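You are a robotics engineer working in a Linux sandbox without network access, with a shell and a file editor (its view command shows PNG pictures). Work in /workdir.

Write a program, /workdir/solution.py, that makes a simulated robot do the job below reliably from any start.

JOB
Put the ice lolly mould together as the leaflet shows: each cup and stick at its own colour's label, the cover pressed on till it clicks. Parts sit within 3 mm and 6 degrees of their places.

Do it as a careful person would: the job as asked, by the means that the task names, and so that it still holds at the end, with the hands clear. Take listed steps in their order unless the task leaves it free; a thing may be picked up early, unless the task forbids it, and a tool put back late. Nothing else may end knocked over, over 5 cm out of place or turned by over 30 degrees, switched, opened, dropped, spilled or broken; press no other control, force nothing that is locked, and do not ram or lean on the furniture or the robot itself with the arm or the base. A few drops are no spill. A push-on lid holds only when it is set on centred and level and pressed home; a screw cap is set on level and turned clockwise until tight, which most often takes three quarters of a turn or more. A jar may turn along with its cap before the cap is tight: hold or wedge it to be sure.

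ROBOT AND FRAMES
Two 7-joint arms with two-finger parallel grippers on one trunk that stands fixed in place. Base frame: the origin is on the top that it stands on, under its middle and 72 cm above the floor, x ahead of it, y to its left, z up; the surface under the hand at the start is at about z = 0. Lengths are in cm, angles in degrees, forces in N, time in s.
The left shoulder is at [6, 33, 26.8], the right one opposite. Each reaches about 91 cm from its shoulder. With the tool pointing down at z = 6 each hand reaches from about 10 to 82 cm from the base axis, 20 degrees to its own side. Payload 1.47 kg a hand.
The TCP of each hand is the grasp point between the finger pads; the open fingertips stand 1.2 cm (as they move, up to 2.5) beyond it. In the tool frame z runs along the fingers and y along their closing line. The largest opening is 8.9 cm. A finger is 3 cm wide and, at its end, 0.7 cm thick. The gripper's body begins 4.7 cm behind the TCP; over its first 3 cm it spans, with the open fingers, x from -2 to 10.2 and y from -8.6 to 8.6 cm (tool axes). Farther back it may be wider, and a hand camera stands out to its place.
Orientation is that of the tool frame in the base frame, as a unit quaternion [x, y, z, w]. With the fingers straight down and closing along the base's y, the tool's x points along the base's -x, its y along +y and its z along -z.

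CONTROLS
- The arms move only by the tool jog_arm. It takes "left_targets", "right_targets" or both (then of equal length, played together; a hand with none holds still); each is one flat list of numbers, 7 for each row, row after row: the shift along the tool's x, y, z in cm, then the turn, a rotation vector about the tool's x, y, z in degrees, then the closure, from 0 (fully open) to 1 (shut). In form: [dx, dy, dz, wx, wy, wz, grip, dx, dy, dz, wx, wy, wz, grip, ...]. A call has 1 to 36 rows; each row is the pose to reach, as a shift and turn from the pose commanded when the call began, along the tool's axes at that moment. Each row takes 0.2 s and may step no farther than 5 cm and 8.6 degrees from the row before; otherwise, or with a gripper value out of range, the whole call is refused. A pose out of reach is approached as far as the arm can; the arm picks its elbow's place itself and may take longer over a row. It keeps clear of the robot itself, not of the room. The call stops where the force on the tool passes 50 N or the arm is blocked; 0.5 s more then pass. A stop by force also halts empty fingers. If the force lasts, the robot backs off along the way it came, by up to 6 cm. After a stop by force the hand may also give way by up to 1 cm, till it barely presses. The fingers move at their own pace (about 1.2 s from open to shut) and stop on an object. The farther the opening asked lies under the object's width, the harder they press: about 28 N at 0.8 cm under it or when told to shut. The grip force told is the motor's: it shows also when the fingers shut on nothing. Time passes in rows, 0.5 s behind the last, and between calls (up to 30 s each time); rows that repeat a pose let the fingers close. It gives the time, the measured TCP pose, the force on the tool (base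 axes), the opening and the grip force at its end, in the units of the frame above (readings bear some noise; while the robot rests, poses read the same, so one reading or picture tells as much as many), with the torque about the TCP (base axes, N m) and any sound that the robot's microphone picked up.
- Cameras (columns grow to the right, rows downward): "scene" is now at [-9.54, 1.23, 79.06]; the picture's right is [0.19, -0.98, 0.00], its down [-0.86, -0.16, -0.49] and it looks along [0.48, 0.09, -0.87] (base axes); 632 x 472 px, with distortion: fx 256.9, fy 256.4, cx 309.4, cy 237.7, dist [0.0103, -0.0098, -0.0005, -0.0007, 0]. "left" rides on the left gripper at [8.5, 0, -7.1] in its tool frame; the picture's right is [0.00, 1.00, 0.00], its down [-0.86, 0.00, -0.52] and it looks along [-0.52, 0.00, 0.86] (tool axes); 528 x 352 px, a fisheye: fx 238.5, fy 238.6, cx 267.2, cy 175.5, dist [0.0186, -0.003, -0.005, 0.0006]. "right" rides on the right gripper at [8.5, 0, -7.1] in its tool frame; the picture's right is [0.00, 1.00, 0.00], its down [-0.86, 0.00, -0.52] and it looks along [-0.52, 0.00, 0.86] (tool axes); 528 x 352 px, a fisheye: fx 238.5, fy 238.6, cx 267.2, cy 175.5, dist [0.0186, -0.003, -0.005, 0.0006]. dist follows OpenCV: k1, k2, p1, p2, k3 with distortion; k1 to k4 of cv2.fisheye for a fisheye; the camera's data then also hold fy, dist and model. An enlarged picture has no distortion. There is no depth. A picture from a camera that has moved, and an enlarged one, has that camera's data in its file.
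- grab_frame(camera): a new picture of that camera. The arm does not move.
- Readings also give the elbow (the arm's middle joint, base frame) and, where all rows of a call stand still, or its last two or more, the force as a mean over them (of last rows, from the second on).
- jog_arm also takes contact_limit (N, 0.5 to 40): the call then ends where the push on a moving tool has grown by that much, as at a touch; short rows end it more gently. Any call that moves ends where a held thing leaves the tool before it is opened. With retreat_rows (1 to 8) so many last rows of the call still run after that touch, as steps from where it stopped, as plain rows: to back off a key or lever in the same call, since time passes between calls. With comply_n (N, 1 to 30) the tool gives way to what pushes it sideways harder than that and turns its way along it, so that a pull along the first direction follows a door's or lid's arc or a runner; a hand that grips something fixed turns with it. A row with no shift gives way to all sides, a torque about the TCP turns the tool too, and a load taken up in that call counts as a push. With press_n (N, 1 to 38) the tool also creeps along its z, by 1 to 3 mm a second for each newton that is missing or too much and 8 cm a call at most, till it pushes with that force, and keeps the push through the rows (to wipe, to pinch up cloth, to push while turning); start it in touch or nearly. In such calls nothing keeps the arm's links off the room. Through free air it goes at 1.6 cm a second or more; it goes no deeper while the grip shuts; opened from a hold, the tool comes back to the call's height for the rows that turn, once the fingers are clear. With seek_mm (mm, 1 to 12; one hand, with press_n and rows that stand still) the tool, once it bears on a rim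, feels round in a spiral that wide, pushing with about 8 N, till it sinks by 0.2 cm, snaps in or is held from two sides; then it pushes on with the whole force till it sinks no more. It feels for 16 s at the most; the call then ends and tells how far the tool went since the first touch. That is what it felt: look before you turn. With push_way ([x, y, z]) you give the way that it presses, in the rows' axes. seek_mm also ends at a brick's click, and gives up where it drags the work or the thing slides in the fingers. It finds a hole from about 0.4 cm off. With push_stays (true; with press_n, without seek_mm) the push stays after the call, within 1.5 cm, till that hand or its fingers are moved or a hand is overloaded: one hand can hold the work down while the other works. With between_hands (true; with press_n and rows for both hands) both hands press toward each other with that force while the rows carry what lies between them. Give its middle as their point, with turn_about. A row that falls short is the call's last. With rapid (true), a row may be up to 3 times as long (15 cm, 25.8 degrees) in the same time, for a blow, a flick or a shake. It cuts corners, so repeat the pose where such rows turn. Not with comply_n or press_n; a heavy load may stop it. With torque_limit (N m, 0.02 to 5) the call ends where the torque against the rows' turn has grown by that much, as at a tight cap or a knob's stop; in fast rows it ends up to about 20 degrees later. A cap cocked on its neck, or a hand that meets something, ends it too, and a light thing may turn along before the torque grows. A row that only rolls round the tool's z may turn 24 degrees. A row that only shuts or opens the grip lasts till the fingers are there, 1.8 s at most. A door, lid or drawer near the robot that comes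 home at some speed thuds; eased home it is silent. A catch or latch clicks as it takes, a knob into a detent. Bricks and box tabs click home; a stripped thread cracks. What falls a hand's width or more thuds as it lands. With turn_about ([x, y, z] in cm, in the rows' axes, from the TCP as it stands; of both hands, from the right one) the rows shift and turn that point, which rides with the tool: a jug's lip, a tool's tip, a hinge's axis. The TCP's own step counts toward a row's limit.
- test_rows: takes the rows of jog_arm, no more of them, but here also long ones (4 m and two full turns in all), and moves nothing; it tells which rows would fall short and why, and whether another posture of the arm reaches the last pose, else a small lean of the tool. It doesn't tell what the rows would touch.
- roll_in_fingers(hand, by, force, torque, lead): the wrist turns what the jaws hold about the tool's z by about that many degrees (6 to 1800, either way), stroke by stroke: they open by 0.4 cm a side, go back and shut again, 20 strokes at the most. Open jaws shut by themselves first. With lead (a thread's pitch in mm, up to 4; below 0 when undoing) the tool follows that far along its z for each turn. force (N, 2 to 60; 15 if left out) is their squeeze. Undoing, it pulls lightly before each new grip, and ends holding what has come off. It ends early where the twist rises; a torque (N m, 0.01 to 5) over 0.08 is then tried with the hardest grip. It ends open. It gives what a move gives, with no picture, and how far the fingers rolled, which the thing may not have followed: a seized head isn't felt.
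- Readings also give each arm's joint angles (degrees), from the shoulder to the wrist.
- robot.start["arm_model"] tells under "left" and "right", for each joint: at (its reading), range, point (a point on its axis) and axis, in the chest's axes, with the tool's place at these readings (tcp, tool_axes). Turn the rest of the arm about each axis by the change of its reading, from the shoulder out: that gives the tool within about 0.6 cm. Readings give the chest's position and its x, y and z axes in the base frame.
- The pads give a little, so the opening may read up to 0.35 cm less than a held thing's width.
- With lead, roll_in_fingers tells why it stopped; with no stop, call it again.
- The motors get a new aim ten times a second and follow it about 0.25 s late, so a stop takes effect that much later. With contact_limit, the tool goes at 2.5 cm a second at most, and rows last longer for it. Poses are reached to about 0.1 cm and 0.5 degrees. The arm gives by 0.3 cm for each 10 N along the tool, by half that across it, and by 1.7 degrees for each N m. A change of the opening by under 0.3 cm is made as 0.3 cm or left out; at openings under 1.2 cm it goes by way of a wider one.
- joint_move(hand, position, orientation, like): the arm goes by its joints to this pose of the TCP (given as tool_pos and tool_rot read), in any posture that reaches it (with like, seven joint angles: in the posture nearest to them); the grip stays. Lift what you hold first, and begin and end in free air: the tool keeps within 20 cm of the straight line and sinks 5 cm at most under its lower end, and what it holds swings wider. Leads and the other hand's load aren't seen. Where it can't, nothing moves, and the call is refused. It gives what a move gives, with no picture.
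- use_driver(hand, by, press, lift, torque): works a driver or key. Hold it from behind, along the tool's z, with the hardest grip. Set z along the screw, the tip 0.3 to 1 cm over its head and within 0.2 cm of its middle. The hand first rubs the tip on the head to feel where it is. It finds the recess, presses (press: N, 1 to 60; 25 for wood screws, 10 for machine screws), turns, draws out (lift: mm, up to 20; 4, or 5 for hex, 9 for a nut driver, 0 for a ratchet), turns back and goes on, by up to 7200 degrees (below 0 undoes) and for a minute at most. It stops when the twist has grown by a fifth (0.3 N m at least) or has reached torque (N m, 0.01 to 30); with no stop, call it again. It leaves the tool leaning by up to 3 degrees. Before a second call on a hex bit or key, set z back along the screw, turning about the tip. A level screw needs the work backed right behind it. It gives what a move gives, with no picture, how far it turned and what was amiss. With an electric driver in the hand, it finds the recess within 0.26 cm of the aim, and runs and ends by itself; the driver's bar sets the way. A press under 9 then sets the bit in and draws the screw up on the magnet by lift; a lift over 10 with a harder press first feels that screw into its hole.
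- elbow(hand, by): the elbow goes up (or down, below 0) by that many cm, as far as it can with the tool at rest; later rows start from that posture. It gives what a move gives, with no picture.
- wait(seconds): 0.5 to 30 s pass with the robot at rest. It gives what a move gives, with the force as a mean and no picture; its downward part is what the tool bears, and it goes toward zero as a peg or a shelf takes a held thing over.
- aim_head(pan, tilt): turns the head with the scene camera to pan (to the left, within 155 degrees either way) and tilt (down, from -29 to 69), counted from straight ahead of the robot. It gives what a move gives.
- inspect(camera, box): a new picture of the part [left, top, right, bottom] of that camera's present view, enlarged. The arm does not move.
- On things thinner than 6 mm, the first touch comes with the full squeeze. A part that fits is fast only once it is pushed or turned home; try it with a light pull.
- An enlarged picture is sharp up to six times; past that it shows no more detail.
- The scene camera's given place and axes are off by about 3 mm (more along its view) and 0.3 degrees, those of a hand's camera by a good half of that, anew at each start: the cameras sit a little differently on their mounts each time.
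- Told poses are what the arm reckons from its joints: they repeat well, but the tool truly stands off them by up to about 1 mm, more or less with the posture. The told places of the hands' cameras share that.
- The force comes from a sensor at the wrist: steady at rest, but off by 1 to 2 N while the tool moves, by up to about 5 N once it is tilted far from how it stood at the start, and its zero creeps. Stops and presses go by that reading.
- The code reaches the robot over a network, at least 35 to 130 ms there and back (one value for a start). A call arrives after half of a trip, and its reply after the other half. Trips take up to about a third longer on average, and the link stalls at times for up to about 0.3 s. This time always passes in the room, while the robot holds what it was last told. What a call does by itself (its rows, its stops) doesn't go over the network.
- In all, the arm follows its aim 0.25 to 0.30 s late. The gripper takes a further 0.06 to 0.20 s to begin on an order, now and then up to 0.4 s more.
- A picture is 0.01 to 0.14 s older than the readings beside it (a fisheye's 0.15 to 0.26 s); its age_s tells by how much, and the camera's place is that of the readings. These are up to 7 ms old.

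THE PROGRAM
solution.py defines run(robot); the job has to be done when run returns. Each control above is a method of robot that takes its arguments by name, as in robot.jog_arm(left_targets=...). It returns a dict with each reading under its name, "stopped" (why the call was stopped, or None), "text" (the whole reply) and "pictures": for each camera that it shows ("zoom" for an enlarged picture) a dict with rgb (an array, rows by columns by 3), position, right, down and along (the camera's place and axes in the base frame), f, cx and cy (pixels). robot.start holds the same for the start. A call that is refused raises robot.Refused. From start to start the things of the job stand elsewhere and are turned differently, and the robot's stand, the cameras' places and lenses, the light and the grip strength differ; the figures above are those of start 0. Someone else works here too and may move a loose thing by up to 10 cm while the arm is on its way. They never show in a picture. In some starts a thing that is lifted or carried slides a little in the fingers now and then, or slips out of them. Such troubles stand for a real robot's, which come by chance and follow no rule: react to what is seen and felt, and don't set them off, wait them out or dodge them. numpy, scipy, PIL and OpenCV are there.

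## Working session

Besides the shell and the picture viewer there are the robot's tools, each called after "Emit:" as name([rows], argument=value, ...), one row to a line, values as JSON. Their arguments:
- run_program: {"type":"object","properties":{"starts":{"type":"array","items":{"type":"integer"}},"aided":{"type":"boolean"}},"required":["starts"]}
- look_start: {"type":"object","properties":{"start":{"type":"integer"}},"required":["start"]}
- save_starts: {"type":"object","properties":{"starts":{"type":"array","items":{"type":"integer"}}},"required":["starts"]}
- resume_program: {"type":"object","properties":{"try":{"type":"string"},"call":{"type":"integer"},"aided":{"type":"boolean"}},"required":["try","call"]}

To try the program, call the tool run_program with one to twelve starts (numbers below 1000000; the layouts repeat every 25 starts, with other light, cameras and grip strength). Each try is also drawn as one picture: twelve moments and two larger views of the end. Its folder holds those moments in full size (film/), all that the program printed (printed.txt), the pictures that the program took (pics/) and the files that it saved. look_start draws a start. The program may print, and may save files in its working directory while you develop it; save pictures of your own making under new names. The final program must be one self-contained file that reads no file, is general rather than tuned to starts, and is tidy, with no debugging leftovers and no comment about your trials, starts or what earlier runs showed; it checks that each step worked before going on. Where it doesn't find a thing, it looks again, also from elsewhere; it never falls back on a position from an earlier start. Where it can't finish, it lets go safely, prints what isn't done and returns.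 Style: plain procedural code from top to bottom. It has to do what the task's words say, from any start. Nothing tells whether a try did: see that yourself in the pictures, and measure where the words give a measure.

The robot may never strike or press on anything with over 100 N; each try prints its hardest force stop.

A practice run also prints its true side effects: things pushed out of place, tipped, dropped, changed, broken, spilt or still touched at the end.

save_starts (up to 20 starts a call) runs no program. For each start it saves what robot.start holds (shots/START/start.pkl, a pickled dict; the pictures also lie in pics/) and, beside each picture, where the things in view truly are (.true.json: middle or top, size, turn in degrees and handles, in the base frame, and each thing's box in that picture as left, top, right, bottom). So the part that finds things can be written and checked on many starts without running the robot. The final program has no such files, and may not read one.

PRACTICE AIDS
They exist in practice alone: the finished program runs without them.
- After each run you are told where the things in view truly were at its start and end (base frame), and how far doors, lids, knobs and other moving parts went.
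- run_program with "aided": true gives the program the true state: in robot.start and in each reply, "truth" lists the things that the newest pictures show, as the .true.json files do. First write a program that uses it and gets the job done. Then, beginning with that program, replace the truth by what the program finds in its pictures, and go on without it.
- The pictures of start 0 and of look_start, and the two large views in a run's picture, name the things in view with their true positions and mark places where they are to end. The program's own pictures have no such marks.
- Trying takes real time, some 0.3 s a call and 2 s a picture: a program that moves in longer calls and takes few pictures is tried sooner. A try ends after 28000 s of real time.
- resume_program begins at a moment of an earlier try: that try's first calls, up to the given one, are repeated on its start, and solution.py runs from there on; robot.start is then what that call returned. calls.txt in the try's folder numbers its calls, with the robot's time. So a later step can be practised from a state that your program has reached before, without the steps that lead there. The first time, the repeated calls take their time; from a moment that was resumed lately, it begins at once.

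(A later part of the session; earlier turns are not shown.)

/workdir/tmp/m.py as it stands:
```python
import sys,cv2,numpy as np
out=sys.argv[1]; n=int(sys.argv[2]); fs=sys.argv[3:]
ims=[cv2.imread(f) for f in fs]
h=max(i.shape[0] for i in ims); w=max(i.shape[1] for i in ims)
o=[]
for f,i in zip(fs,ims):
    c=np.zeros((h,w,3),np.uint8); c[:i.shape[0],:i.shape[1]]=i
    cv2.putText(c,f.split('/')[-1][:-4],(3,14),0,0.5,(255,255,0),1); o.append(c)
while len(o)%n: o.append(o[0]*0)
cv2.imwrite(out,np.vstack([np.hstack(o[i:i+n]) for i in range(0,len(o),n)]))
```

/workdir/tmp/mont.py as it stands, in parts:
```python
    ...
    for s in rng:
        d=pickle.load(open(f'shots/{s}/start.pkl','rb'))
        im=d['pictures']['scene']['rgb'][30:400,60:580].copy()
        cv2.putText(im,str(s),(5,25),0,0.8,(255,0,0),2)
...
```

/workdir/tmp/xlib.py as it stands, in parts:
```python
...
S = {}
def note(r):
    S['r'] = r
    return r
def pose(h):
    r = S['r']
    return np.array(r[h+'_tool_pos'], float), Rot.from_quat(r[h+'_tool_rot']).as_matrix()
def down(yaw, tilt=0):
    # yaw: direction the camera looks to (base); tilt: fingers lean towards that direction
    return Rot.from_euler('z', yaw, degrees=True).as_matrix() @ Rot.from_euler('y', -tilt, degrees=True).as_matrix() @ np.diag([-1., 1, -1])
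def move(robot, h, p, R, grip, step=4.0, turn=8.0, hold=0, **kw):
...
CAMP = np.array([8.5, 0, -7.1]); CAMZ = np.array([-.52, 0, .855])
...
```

View /workdir/tmp/a.png

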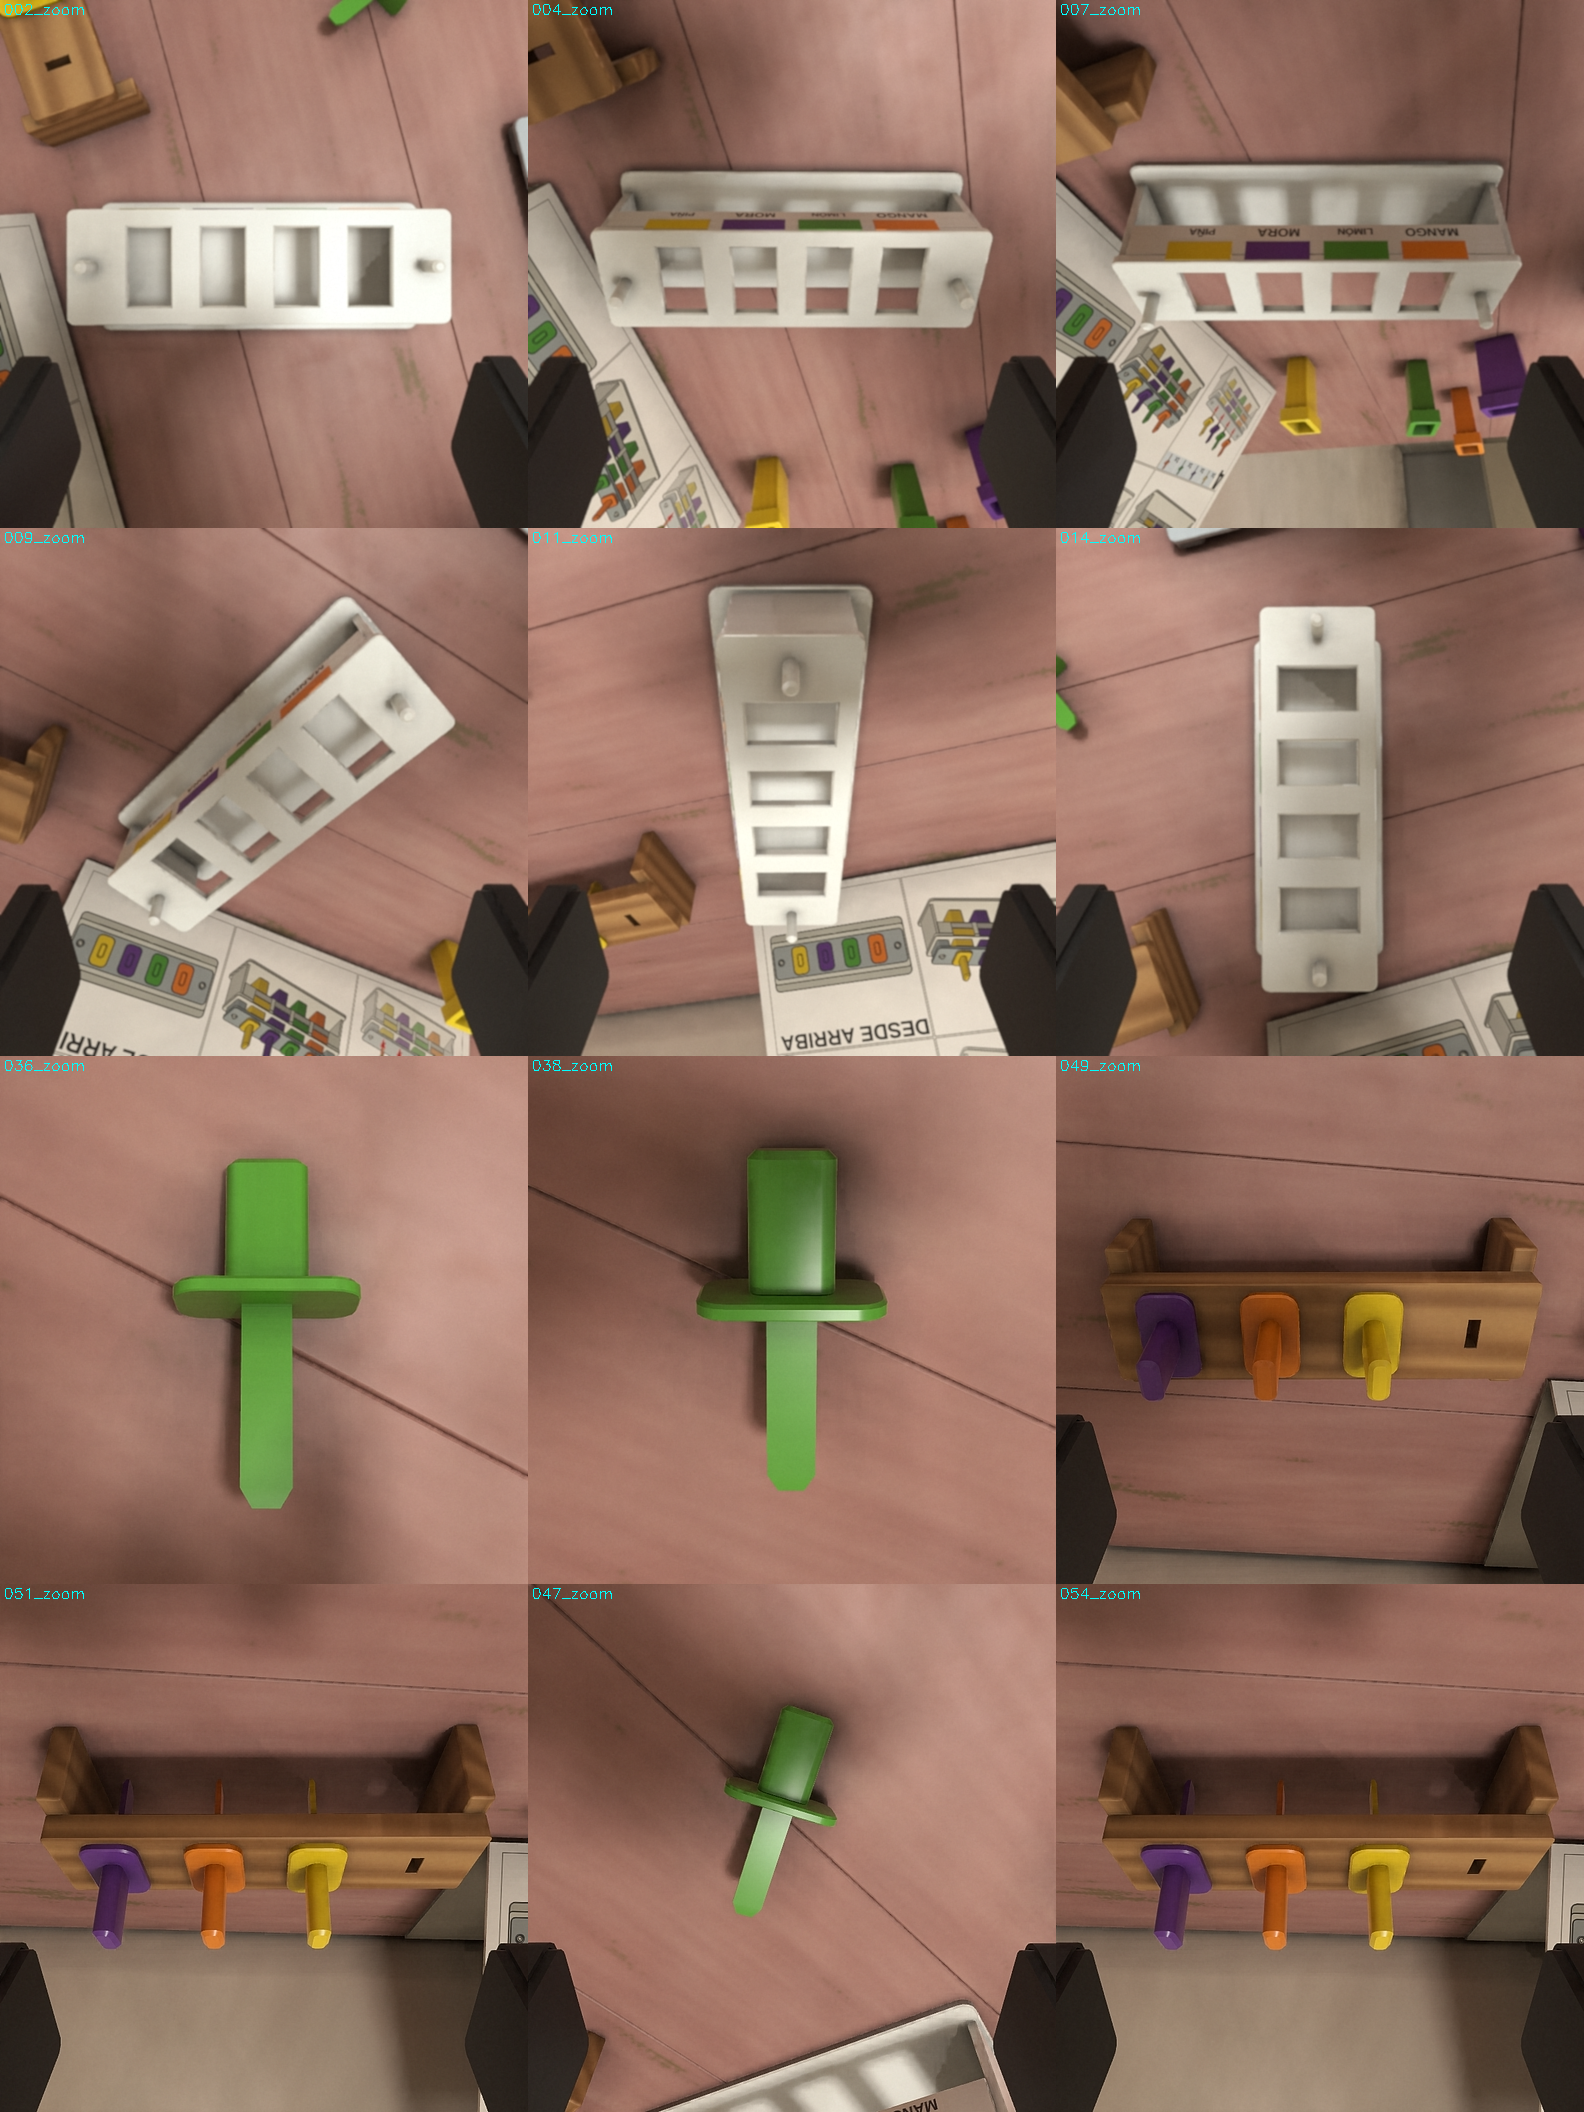

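Emit:
run_program(starts=[0,6], aided=true)

```text
start 0: the program ran to its end; ended at 16 s after 16 calls; force stops 0; side effects: none; picture: runs/006_start0/film.png
truly, at the start (base frame, cm): ice lolly rack middle [39.6, 9.4, 4.7], turned -15.0 degrees; orange lolly cup middle [30.8, 51.3, 3.8], turned 3.0 degrees; orange lolly stick middle [49.6, -16.6, 5.2], turned -85.0 degrees; green lolly cup middle [35.7, 40.4, 3.8], turned 168.0 degrees; green lolly stick middle [26.2, -8.2, 1.6], turned 28.0 degrees; purple lolly cup middle [26.6, 35.5, 3.8], turned 107.0 degrees; purple lolly stick middle [50.0, -21.6, 5.2], turned -85.0 degrees; yellow lolly cup middle [48.7, 35.9, 3.8], turned 180.0 degrees; yellow lolly stick middle [49.2, -11.6, 5.2], turned -85.0 degrees; lolly mould cover middle [16.4, 15.6, 1.0], turned 89.0 degrees; wooden drying stand middle [49.4, -14.1, 2.9], turned -85.0 degrees; leaflet middle [64.3, 22.3, 13.3], turned -89.0 degrees
truly, at the end (base frame, cm): ice lolly rack middle [39.6, 9.4, 4.7], turned -15.0 degrees; orange lolly cup middle [30.8, 51.3, 3.8], turned 3.0 degrees; orange lolly stick middle [49.6, -16.6, 5.2], turned -85.0 degrees; green lolly cup middle [35.7, 40.4, 3.8], turned 168.0 degrees; green lolly stick middle [26.2, -8.2, 1.6], turned 28.0 degrees; purple lolly cup middle [26.6, 35.5, 3.8], turned 107.0 degrees; purple lolly stick middle [50.0, -21.6, 5.2], turned -85.0 degrees; yellow lolly cup middle [48.7, 35.9, 3.8], turned 180.0 degrees; yellow lolly stick middle [49.2, -11.6, 5.2], turned -85.0 degrees; lolly mould cover middle [16.4, 15.6, 1.0], turned 89.0 degrees; wooden drying stand middle [49.4, -14.1, 2.9], turned -85.0 degrees; leaflet middle [64.3, 22.3, 13.3], turned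 -89.0 degrees
dict_keys([])
dict_keys([])
dict_keys([])
dict_keys([])
dict_keys([])
dict_keys([])
dict_keys([])
dict_keys([])

start 6: the program ran to its end; ended at 17 s after 16 calls; force stops 0; side effects: none; picture: runs/006_start6/film.png
truly, at the start (base frame, cm): ice lolly rack middle [28.4, -8.1, 4.7], turned -137.0 degrees; orange lolly cup middle [42.8, 30.9, 3.8], turned -103.0 degrees; orange lolly stick middle [4.3, -13.7, 5.2], turned -139.0 degrees; green lolly cup middle [42.6, 7.3, 3.8], turned 42.0 degrees; green lolly stick middle [11.9, -7.2, 5.2], turned -139.0 degrees; purple lolly cup middle [36.3, 22.5, 3.8], turned -175.0 degrees; yellow lolly cup middle [47.2, 19.7, 3.8], turned 41.0 degrees; yellow lolly stick middle [8.1, -10.5, 5.2], turned -139.0 degrees; lolly mould cover middle [14.8, 20.6, 1.0], turned 38.0 degrees; leaflet middle [45.7, -15.1, 13.3], turned -136.0 degrees; wooden drying stand middle [6.2, -12.1, 2.9], turned -139.0 degrees
truly, at the end (base frame, cm): ice lolly rack middle [28.4, -8.1, 4.7], turned -137.0 degrees; orange lolly cup middle [42.8, 30.9, 3.8], turned -103.0 degrees; green lolly cup middle [42.6, 7.3, 3.8], turned 42.0 degrees; purple lolly cup middle [36.3, 22.5, 3.8], turned -175.0 degrees; yellow lolly cup middle [47.2, 19.7, 3.8], turned 41.0 degrees; lolly mould cover middle [14.8, 20.6, 1.0], turned 38.0 degrees; leaflet middle [45.7, -15.1, 13.3], turned -136.0 degrees; wooden drying stand middle [6.2, -12.1, 2.9], turned -139.0 degrees
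dict_keys([])
dict_keys([])
dict_keys([])
dict_keys([])
dict_keys([])
dict_keys([])
dict_keys([])
dict_keys([])
```

```bash
cd /workdir; ls runs/006_start0/pics/*scene.png; python3 tmp/m.py tmp/a.png 3 $(ls runs/006_start0/pics/*scene.png | sed -n '2,7p')
```

```text
runs/006_start0/pics/000_scene.png
runs/006_start0/pics/002_scene.png
runs/006_start0/pics/004_scene.png
runs/006_start0/pics/006_scene.png
runs/006_start0/pics/008_scene.png
runs/006_start0/pics/010_scene.png
runs/006_start0/pics/012_scene.png
runs/006_start0/pics/014_scene.png
runs/006_start0/pics/016_scene.png
```

View /workdir/tmp/a.png

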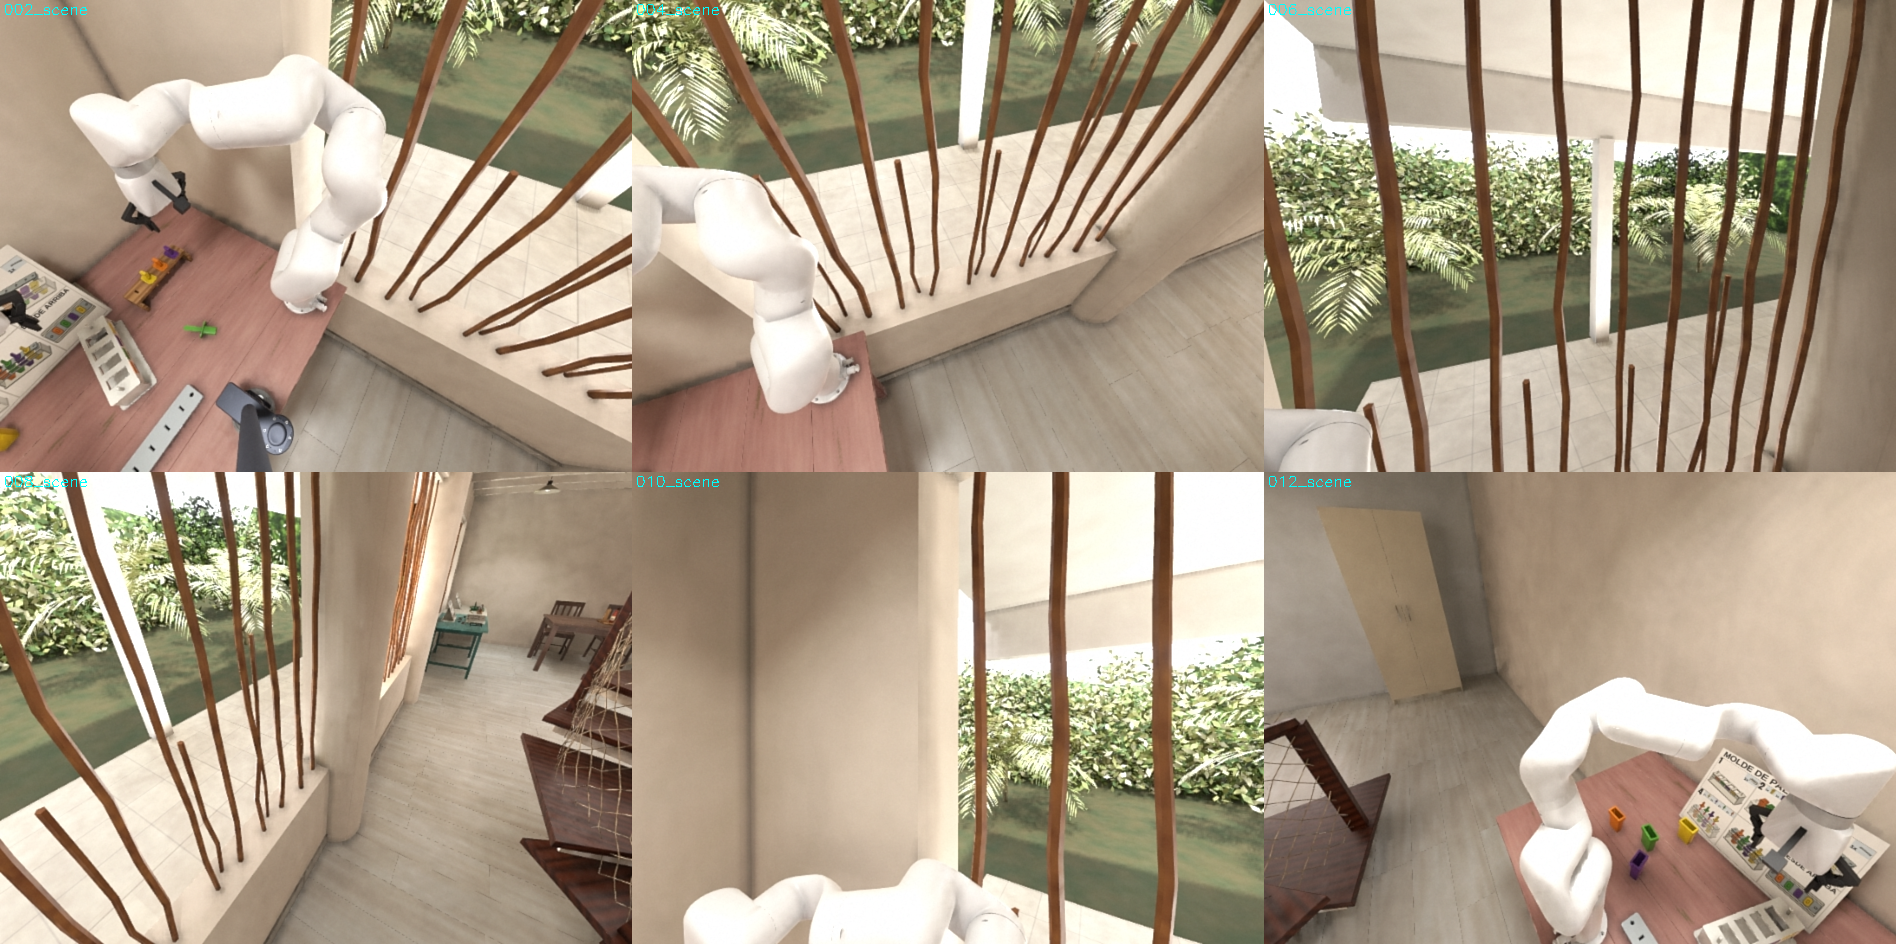

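```bash
cd /workdir; cat > tmp/cam.py <<'E'
import numpy as np, cv2, json, pickle
def load(path):
    d=json.load(open(path[:-4]+'.json')); d={k:(np.array(v) if isinstance(v,list) else v) for k,v in d.items()}
    d['rgb']=cv2.imread(path)[...,::-1].copy(); return d
def project(pic,P):
    P=np.asarray(P,float); d=P-pic['position']
    x,y,z=d@pic['right'],d@pic['down'],d@pic['along']
    m=pic.get('model')
    if m=='fisheye':
        r=np.hypot(x,y)+1e-12; t=np.arctan2(r,z); k=pic['dist']
        s=t*(1+k[0]*t**2+k[1]*t**4+k[2]*t**6+k[3]*t**8)/r; x,y=x*s,y*s
    else:
        x,y=x/z,y/z
        if m=='radial':
            k=pic['dist']; r2=x*x+y*y; s=1+k[0]*r2+k[1]*r2**2+k[4]*r2**3
            x,y=x*s+2*k[2]*x*y+k[3]*(r2+2*x*x),y*s+k[2]*(r2+2*y*y)+2*k[3]*x*y
    return np.stack([pic['cx']+pic['f']*x,pic['cy']+pic.get('fy',pic['f'])*y],-1)
def rectify(pic,origin,u,v,nu,nv):
    a,b=np.meshgrid(np.arange(nu),np.arange(nv))
    P=np.array(origin)+a[...,None]*np.array(u)+b[...,None]*np.array(v)
    q=project(pic,P).astype(np.float32)
    return cv2.remap(pic['rgb'],q[...,0],q[...,1],cv2.INTER_CUBIC)
E
cat > tmp/top.py <<'E'
import sys; sys.path.insert(0,'tmp')
from cam import *
ims=[]
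for s in range(25):
    d=pickle.load(open(f'shots/{s}/start.pkl','rb'))
    im=rectify(d['pictures']['scene'],[100,100,0],[0,-.6,0],[-.6,0,0],333,250)
    for y in (-60,-50,0,50): cv2.line(im,(int((100-y)/.6),0),(int((100-y)/.6),250),(0,255,255),1)
    for x in (0,70,80): cv2.line(im,(0,int((100-x)/.6)),(333,int((100-x)/.6)),(0,255,255),1)
    cv2.putText(im,str(s),(5,25),0,0.8,(255,0,0),2); ims.append(im)
cv2.imwrite('tmp/a.png',np.vstack([np.hstack(ims[i*5:i*5+5]) for i in range(5)])[...,::-1])
E
python3 tmp/top.py
```

```text
(no output)
```

View /workdir/tmp/a.png

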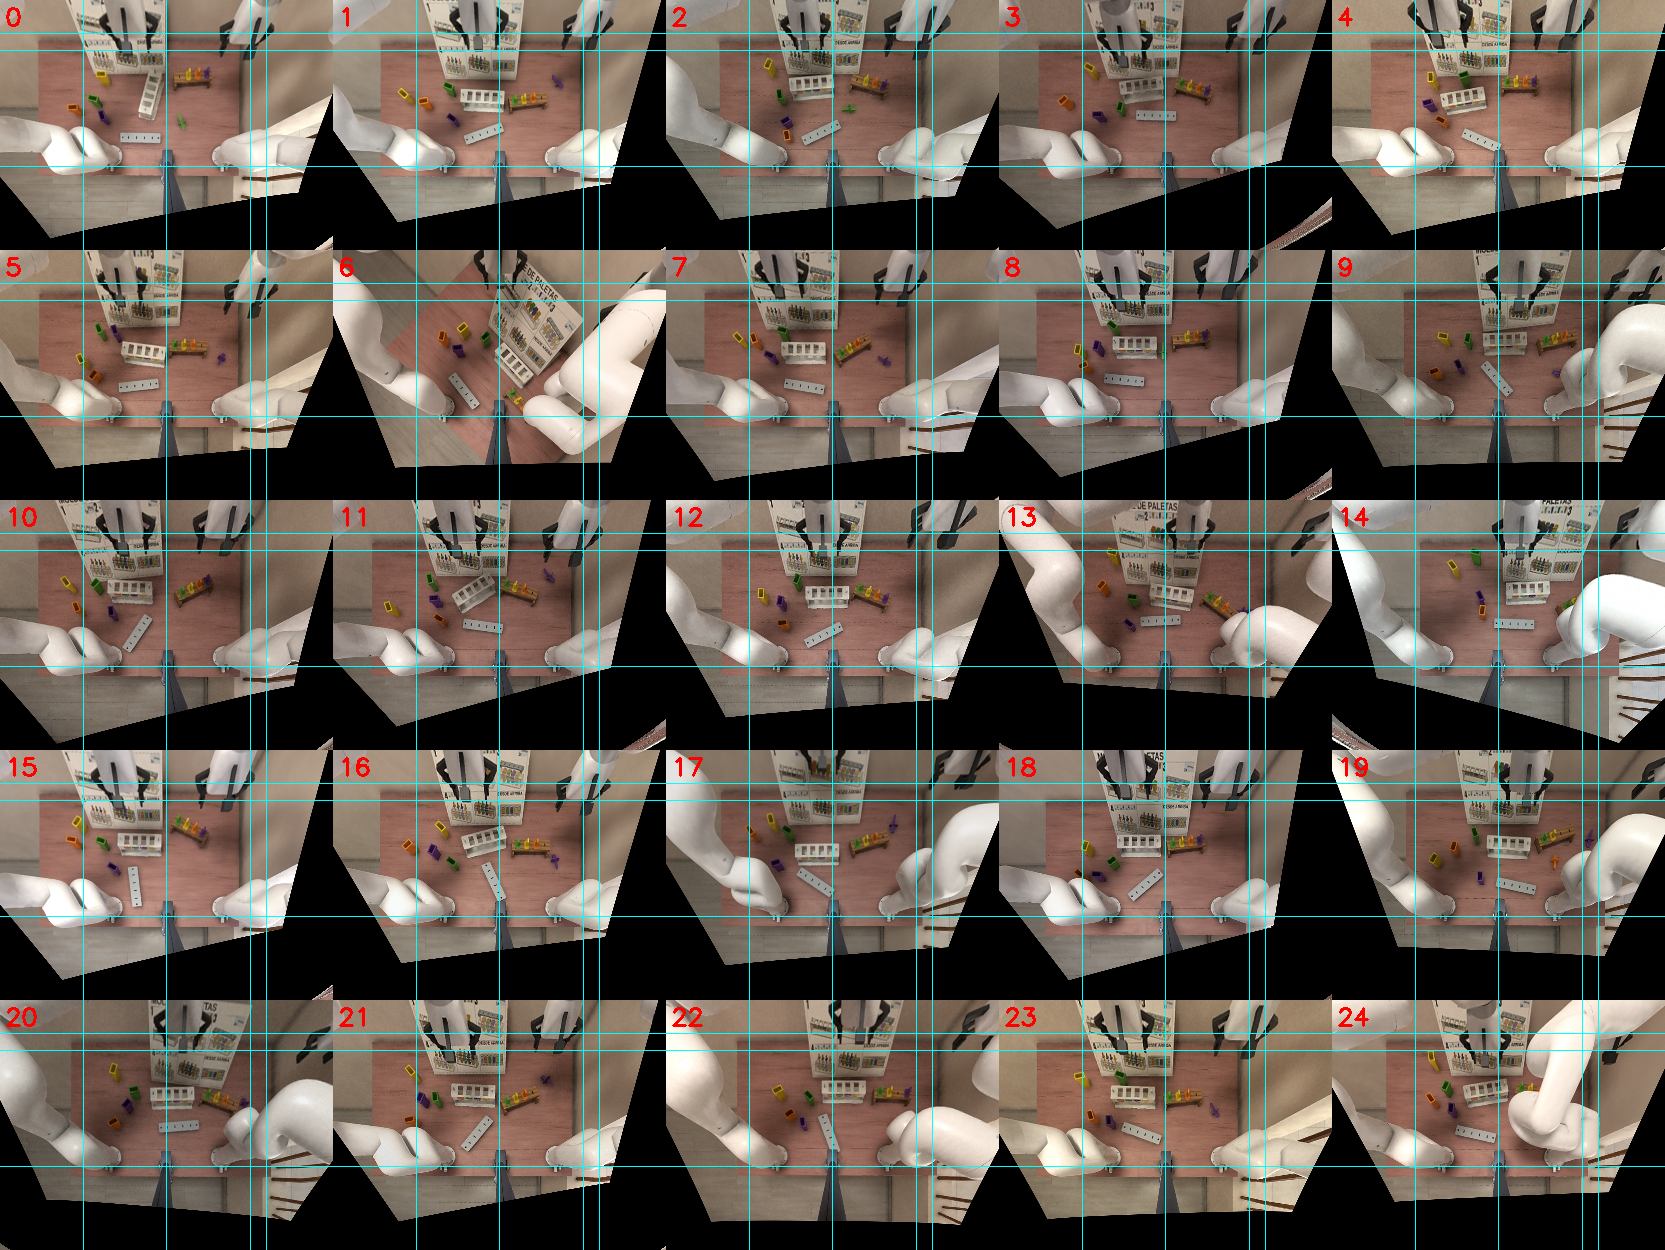

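```bash
cd /workdir
cat > tmp/kin.py <<'E'
def turn_matrices(axis, degrees):
    a = np.radians(degrees)[:, None, None]
    k = np.cross(np.eye(3), axis)
    return np.eye(3) + np.sin(a) * k + (1 - np.cos(a)) * (k @ k)
def load_arm(start, hand):
    m = start['arm_model'][hand]
    chest, axes = np.array(start['chest position']), np.array(start['chest axes'])
    arm = {'at': np.array(m['at']), 'range': np.array(m['range']), 'point': np.array(m['point']) @ axes + chest, 'axis': np.array(m['axis']) @ axes}
    arm['axis'] /= np.linalg.norm(arm['axis'], axis=1, keepdims=True)
    arm['tcp'] = np.array(start[hand+'_tool_pos']); arm['rot'] = Rot.from_quat(start[hand+'_tool_rot']).as_matrix()
    return arm
def links(arm, q):
    R, t = np.tile(np.eye(3), (len(q), 1, 1)), np.zeros((len(q), 3)); Rs, ts = [], []
    for j in range(7):
        T = turn_matrices(arm['axis'][j], q[:, j] - arm['at'][j])
        t = t + np.einsum('nij,nj->ni', R, arm['point'][j] - T @ arm['point'][j]); R = R @ T
        Rs.append(R); ts.append(t)
    return np.stack(Rs, 1), np.stack(ts, 1)
def tool(arm, q):
    R, t = links(arm, q)
    return R[:, 6] @ arm['tcp'] + t[:, 6], R[:, 6] @ arm['rot']
def ik(arm, q, p, Rt, steps=40):
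    q = np.array(q, float)
    for _ in range(steps):
        R, t = links(arm, q)
        tip = R[:, 6] @ arm['tcp'] + t[:, 6]
        e = np.hstack([(p - tip) / 30, Rot.from_matrix(Rt @ (R[:, 6] @ arm['rot']).transpose(0, 2, 1)).as_rotvec()])
        ax = np.einsum('njab,jb->nja', R, arm['axis']); pt = np.einsum('njab,jb->nja', R, arm['point']) + t
        J = np.concatenate([np.cross(ax, tip[:, None] - pt) / 30, ax], 2)
        d = (J @ np.linalg.solve(J.transpose(0, 2, 1) @ J + 1e-3 * np.eye(6), e[..., None]))[..., 0]
        d /= np.maximum(1, np.abs(d).max(1, keepdims=True) / .5)
        q = np.clip(q + np.degrees(d), arm['range'][:, 0] + 3, arm['range'][:, 1] - 3)
    return q, np.abs(e).max(1) < 2e-3
E
python3 - <<'E'
import pickle
for s in range(25):
    d=pickle.load(open(f'/workdir/shots/{s}/start.pkl','rb')); print(s,d['left_joint angles'],d['right_joint angles'])
E
cat tmp/xlib.py tmp/kin.py > solution.py; cat >> solution.py <<'E'
def jm(robot,h,p,R,seed=None):
    arm=S['arm'+h]
    if seed is None:
        az=np.degrees(np.arctan2(p[1]-arm['point'][0][1],p[0]-6))*(1 if h=='right' else -1)
        seed=[[az,-10,0,120,0,70,j] for j in (-150,-75,0,75,150)]
    q,ok=ik(arm,np.array(seed,float).reshape(-1,7),np.array(p),R)
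    cost=np.abs(q-np.array(seed).reshape(-1,7))[:,:6].sum(1)+1e4*~ok; q=q[np.argmin(cost)]
    try:
        r=note(robot.joint_move(hand=h,position=[float(v) for v in p],orientation=[float(v) for v in Rot.from_matrix(R).as_quat()],like=[float(v) for v in q]))
    except robot.Refused as e:
        print('refused',e,np.round(q),ok); return
    S['cmd'+h]=(np.array(p,float),R)
    a,A=pose(h); qq=np.array(r[h+'_joint angles']); f,F=tool(arm,qq[None])
    print('jm',h,np.round(p,1),'like',np.round(q),'dq',np.round(qq-q,1),'err',np.round(a-p,2),np.round(Rot.from_matrix(A@R.T).as_rotvec(degrees=True),2),'fk',np.round(f[0]-a,2),r['stopped'],r['time_s'])
    return r
def view(robot,h,target,yaw,tilt,dist,half=50,up=0):
    R=down(yaw,tilt); a=np.radians(31.2-up)
    p=np.array(target)-R@np.array([-np.sin(a),0,np.cos(a)])*dist-R@CAMP
    if jm(robot,h,p,R):
        v=int(175.5-238.5*np.radians(up))
        r=robot.inspect(camera=h,box=[267-half,v-half,267+half,v+half]); print(r['text'])
def run(robot):
    note(robot.start)
    for h in ('left','right'): S['arm'+h]=load_arm(robot.start,h)
    r=jm(robot,'left',[38,7,25],down(0)); print(r['text'])
    jm(robot,'left',[38,7,25],down(0),[70,-20,-40,120,0,70,-140])
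    move(robot,'left',[38,7,15],down(0),0)
    move(robot,'left',[38,7,25],down(0),0)
    cov=[19.7,9.5,1.5]
    view(robot,'left',cov,200,-31,28,110)
    view(robot,'left',cov,200,20,28,110)
    e=np.array(cov)+10*np.array([np.cos(np.radians(110)),np.sin(np.radians(110)),0])
    view(robot,'left',e,200,-31,20,50)
    view(robot,'left',e,200,20,26,40,up=20)
    view(robot,'left',e,-70,20,26,40,up=20)
    cup=[39.4,52.9,4]
    jm(robot,'left',[35,35,30],down(0))
    view(robot,'left',cup,47,-31,24,50)
    view(robot,'left',cup,47,25,24,55,up=20)
    view(robot,'left',cup,137,25,24,55,up=20)
    view(robot,'left',cup,92,0,24,55)
    jm(robot,'left',[35,35,30],down(0))
    jm(robot,'left',[25,15,25],down(-140,45)); robot.grab_frame(camera='left'); robot.grab_frame(camera='scene')
    jm(robot,'left',[30,10,35],down(0,70)); robot.grab_frame(camera='scene'); robot.inspect(camera='scene',box=[200,130,400,330])
    move(robot,'left',[30,10,35],down(0,70),0.75,hold=2);  robot.inspect(camera='scene',box=[200,130,400,330]); robot.grab_frame(camera='left')
E
```

```text
0 [60.9, -21.7, -22.0, 119.4, -8.0, 80.9, -138.4] [19.4, -26.9, -4.1, 130.5, -2.0, 76.2, -163.9]
1 [40.0, -11.6, -0.9, 110.8, -0.2, 80.8, -140.9] [43.5, -17.9, -35.0, 125.4, -10.8, 69.8, -166.5]
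2 [28.3, -3.3, 2.5, 114.9, 0.2, 68.5, -149.1] [59.4, -40.6, -22.8, 124.6, -14.6, 93.7, -139.0]
3 [61.4, -25.5, -23.6, 124.3, -10.1, 79.6, -138.3] [28.9, -28.5, -12.0, 124.8, -5.7, 83.2, -160.9]
4 [52.7, -27.6, -17.1, 118.3, -7.8, 88.3, -142.3] [38.2, -26.9, -6.8, 120.8, -3.1, 86.0, -147.5]
5 [39.7, -12.2, -13.4, 122.2, -3.0, 69.7, -152.4] [26.9, -31.9, -12.7, 133.8, -6.8, 77.6, -162.4]
6 [27.2, 9.3, 14.0, 95.5, -2.3, 75.5, -138.5] [-55.1, -61.1, 19.6, 140.8, 17.4, 98.4, 137.3]
7 [39.6, -14.9, -14.3, 120.4, -3.8, 74.1, -153.1] [27.5, -21.3, -7.5, 127.4, -2.9, 73.8, -158.8]
8 [61.2, -25.0, -23.1, 122.7, -9.8, 80.6, -138.3] [39.7, -24.6, -6.8, 117.6, -3.0, 86.9, -146.4]
9 [47.6, -3.2, 8.1, 97.0, 0.5, 86.1, -124.3] [-66.0, -20.4, 39.2, 125.5, 13.5, 71.2, 146.9]
10 [61.2, -23.7, -22.8, 121.2, -9.2, 81.0, -138.4] [39.9, -24.6, -7.0, 122.2, -2.9, 82.3, -146.1]
11 [53.5, -22.5, -16.7, 120.1, -6.4, 81.6, -140.7] [32.1, -33.5, -4.9, 127.4, -2.7, 86.0, -151.8]
12 [32.6, -7.0, 8.9, 111.1, 1.1, 75.8, -139.0] [51.4, -40.6, -28.1, 123.1, -17.9, 93.8, -151.9]
13 [48.8, 20.0, -2.4, 84.9, 0.9, 75.1, -133.7] [-54.6, -34.2, 19.0, 122.2, 10.5, 90.6, 141.4]
14 [46.6, 7.9, 5.1, 93.2, -0.7, 78.9, -128.2] [-64.4, -26.6, 34.0, 121.5, 14.7, 81.4, 144.4]
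15 [61.5, -26.4, -23.3, 121.6, -10.4, 83.1, -138.6] [38.4, -26.4, -6.5, 123.7, -3.1, 82.6, -147.0]
16 [49.4, -17.3, -11.6, 115.4, -3.5, 81.5, -141.2] [41.5, -32.4, -23.0, 132.7, -12.4, 77.9, -155.6]
17 [4.5, 17.1, 32.9, 88.7, -9.4, 77.0, -141.7] [-64.9, -19.5, 45.9, 119.8, 14.4, 74.5, 155.5]
18 [60.6, -20.3, -21.2, 115.4, -7.3, 83.6, -138.7] [41.0, -29.2, -9.5, 124.7, -4.7, 84.2, -146.8]
19 [48.0, 8.2, 3.9, 92.9, -0.6, 78.9, -128.1] [-64.0, -23.9, 27.6, 119.2, 10.9, 82.3, 140.1]
20 [44.1, 4.8, 5.5, 94.0, -0.5, 81.2, -130.4] [-54.4, -24.3, 16.6, 124.3, 6.9, 79.2, 139.5]
21 [61.5, -28.1, -24.0, 125.2, -11.3, 80.9, -138.2] [32.1, -16.1, -8.7, 124.0, -2.5, 72.0, -155.5]
22 [44.9, 8.5, 7.2, 86.5, -1.1, 85.1, -127.9] [-51.3, -35.9, 19.5, 123.1, 11.3, 91.2, 145.0]
23 [60.8, -21.6, -21.8, 118.2, -7.9, 82.0, -138.5] [31.5, -34.3, -4.9, 124.0, -2.9, 90.1, -152.5]
24 [32.1, -8.5, 8.1, 117.7, 1.2, 70.6, -140.3] [-91.9, -64.9, 55.1, 129.6, 48.5, 97.3, 127.6]
```

Emit:
run_program(starts=[1])

```text
start 1: the program ran to its end; ended at 51 s after 32 calls; force stops 0; side effects: none; picture: runs/007_start1/film.png
truly, at the start (base frame, cm): ice lolly rack middle [38.1, 9.7, 4.7], turned 87.0 degrees; orange lolly cup middle [35.3, 41.9, 3.8], turned 11.0 degrees; orange lolly stick middle [37.5, -18.1, 5.2], turned -83.0 degrees; green lolly cup middle [43.6, 28.3, 3.8], turned 158.0 degrees; green lolly stick middle [36.2, -8.1, 5.2], turned -83.0 degrees; purple lolly cup middle [26.0, 26.4, 3.8], turned -37.0 degrees; purple lolly stick middle [50.5, -33.7, 1.6], turned 53.0 degrees; yellow lolly cup middle [39.4, 52.9, 3.8], turned -43.0 degrees; yellow lolly stick middle [36.8, -13.1, 5.2], turned -83.0 degrees; lolly mould cover middle [19.7, 9.5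, 1.0], turned 110.0 degrees; wooden drying stand middle [37.2, -15.6, 2.9], turned -83.0 degrees; leaflet middle [62.3, 11.4, 13.3], turned -91.0 degrees
truly, at the end (base frame, cm): ice lolly rack middle [38.1, 9.7, 4.7], turned 87.0 degrees; orange lolly stick middle [37.5, -18.1, 5.2], turned -83.0 degrees; green lolly cup middle [43.6, 28.3, 3.8], turned 158.0 degrees; green lolly stick middle [36.2, -8.1, 5.2], turned -83.0 degrees; purple lolly stick middle [50.5, -33.7, 1.6], turned 53.0 degrees; yellow lolly stick middle [36.8, -13.1, 5.2], turned -83.0 degrees; lolly mould cover middle [19.7, 9.5, 1.0], turned 110.0 degrees; wooden drying stand middle [37.2, -15.6, 2.9], turned -83.0 degrees; leaflet middle [62.3, 11.4, 13.3], turned -91.0 degrees
[ 0.05 -0.   -0.  ] [ 0.11  0.01 -0.14] fk [-0.    0.01 -0.04] None 13.1
2.07 times; it has an f, cx and cy of its own
jm left [12.9 17.7 11. ] like [ 81. -52.  26. 178.  -8.  66. 119.] dq [-1.5 -0.6  1.9  0.1  1.7 -0.1 -1.5] err [-0.01  0.03  0.  ] [ 0.07  0.03 -0.02] fk [ 0.06  0.04 -0.02] None 15.4
5.13 times; it has an f, cx and cy of its own
jm left [19.1 19.9 20. ] like [ 40. -50. -12. 160.   7.  82.  52.] dq [-2.2  0.4  1.7 -0.1  1.2  0.1 -1.5] err [ 0.01 -0.   -0.  ] [-0.08  0.12  0.25] fk [0.05 0.   0.  ] None 17.7
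5.70 times; it has an f, cx and cy of its own
refused it found no way there; nothing moved [  41. -112.   -7.  178.    2.   94.  153.] [False False False False False]
jm left [35 35 30] like [-12. -38.   6. 138.   4.  80. 172.] dq [-1.7 -0.   1.3 -0.1  0.9  0.  -0.6] err [ 0.05  0.03 -0.01] [-0.11  0.    0.34] fk [ 0.03 -0.08  0.06] None 21.1
jm left [41.8 55.5 17.5] like [ -31.   19.   -5.  101.    7.   91. -171.] dq [-1.3  0.1  1.4 -0.1 -0.2  0.1  0.4] err [-0.05 -0.01 -0.04] [-0.17  0.06  0.14] fk [0.07 0.01 0.05] None 28.6
5.13 times; it has an f, cx and cy of its own
jm left [37.  50.4 20.5] like [ -30.  -38.    4.  162.  -12.   32. -151.] dq [ 1.2  0.1 -1.   0.  -1.6  0.   1.1] err [ 0.03 -0.03 -0.  ] [ 0.27 -0.07 -0.1 ] fk [ 0.01 -0.04 -0.06] None 30.7
4.07 times; it has an f, cx and cy of its own
jm left [41.9 50.5 20.5] like [-25.  -2.  10. 123. -22.  74. -49.] dq [-0.1  0.   0.3 -0.  -0.1  0.1 -0. ] err [-0.01 -0.    0.02] [ 0.23  0.14 -0.2 ] fk [ 0.02 -0.04  0.  ] None 33.6
4.07 times; it has an f, cx and cy of its own
jm left [39.5 49.  17.4] like [ -29.  -15.    3.  142.    1.   53. -114.] dq [ 1.5  0.1 -1.4 -0.  -0.4  0.   0.3] err [-0.02  0.    0.01] [ 0.    0.   -0.06] fk [ 0.04 -0.07 -0.03] None 35.8
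4.64 times; it has an f, cx and cy of its own
jm left [35 35 30] like [-12. -38.   6. 138.   4.  80. 172.] dq [-1.9 -0.2  1.6 -0.   0.8  0.  -0.9] err [ 0.02 -0.01  0.05] [ 0.23 -0.11 -0.11] fk [ 0.01 -0.03  0.  ] None 42.2
jm left [25 15 25] like [ 36. -27. -22. 143.  28.  88.  51.] dq [-3.   0.6  2.6 -0.1  1.   0.7 -1.1] err [-0.04  0.    0.02] [-0.2   0.09 -0.07] fk [ 0.02 -0.02 -0.  ] None 45.4
jm left [30 10 35] like [ 68. -52.  11. 160. -67.  67. -77.] dq [-0.3 -0.2  0.1  0.1  0.1 -0.5 -0.2] err [-0.03 -0.05  0.01] [-0.12  0.11 -0.23] fk [ 0.03  0.01 -0.03] None 48.9
move left [30 10 35] err [-0.01 -0.02 -0.01] [-0.19  0.11 -0.13] F [-0.6, 2.9, 2.8] w 2.2 0.0 None [67.8, -51.7, 10.9, 160.5, -66.7, 66.8, -77.0] t 51.3
```

```bash
cd /workdir; grep -E "^(jm|move|refused)" runs/007_start1/printed.txt | head -8| cut -c1-250; P=runs/007_start1/pics; ls $P | grep png | tr '\n' ' '; python3 tmp/m.py tmp/a.png 4 $(ls $P/*zoom.png | head -8);  python3 tmp/m.py tmp/b.png 2 $(ls $P/*zoom.png | tail -2) $(ls $P/*left.png | tail -2)
```

```text
jm left [38  7 25] like [  38.  -12.    1.  126.    0.   66. -141.] dq [ 1.4 -0.  -1.2 -0.  -0.3  0.1  0.2] err [-0.03  0.02  0.  ] [0. 0. 0.] fk [-0.04 -0.06  0.03] None 1.1
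jm left [38  7 25] like [  73.  -14.  -31.  126.   -8.   66. -134.] dq [-2.4  0.4  2.2 -0.1  0.9  0.  -0.6] err [ 0.   -0.02  0.03] [-0.11  0.11  0.  ] fk [-0.02 -0.05  0.02] None 2.6
move left [38  7 15] err [ 0.03  0.07 -0.04] [0.   0.11 0.11] F [-0.4, 0.1, 0.2] w 8.88 0.0 None [69.3, -5.5, -30.0, 136.0, -3.5, 48.9, -138.2] t 3.8
move left [38  7 25] err [-0.03  0.03  0.05] [-0.23  0.    0.  ] F [0.0, 0.1, -0.1] w 8.88 0.0 None [68.0, -13.4, -26.8, 125.8, -6.4, 66.3, -135.5] t 5.0
jm left [16.4  8.3 19. ] like [ 69. -34.  20. 156. -20.  67. 115.] dq [ 0.5  0.  -0.4  0.2 -0.6 -0.1  0.6] err [ 0.06  0.07 -0.07] [-0.05 -0.24  0.18] fk [ 0.03 -0.03  0.03] None 10.7
jm left [30.4 13.4 15.3] like [ 38. -15.  -9. 144.  14.  64.  42.] dq [-1.7  0.3  1.7 -0.2  0.3  0.2 -0.5] err [ 0.05 -0.   -0.  ] [ 0.11  0.01 -0.14] fk [-0.    0.01 -0.04] None 13.1
jm left [12.9 17.7 11. ] like [ 81. -52.  26. 178.  -8.  66. 119.] dq [-1.5 -0.6  1.9  0.1  1.7 -0.1 -1.5] err [-0.01  0.03  0.  ] [ 0.07  0.03 -0.02] fk [ 0.06  0.04 -0.02] None 15.4
jm left [19.1 19.9 20. ] like [ 40. -50. -12. 160.   7.  82.  52.] dq [-2.2  0.4  1.7 -0.1  1.2  0.1 -1.5] err [ 0.01 -0.   -0.  ] [-0.08  0.12  0.25] fk [0.05 0.   0.  ] None 17.7
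000_left.png 000_right.png 000_scene.png 007_zoom.png 009_zoom.png 011_zoom.png 014_zoom.png 019_zoom.png 021_zoom.png 024_zoom.png 026_zoom.png 030_left.png 031_scene.png 033_scene.png 034_zoom.png 036_zoom.png 037_left.png 
```

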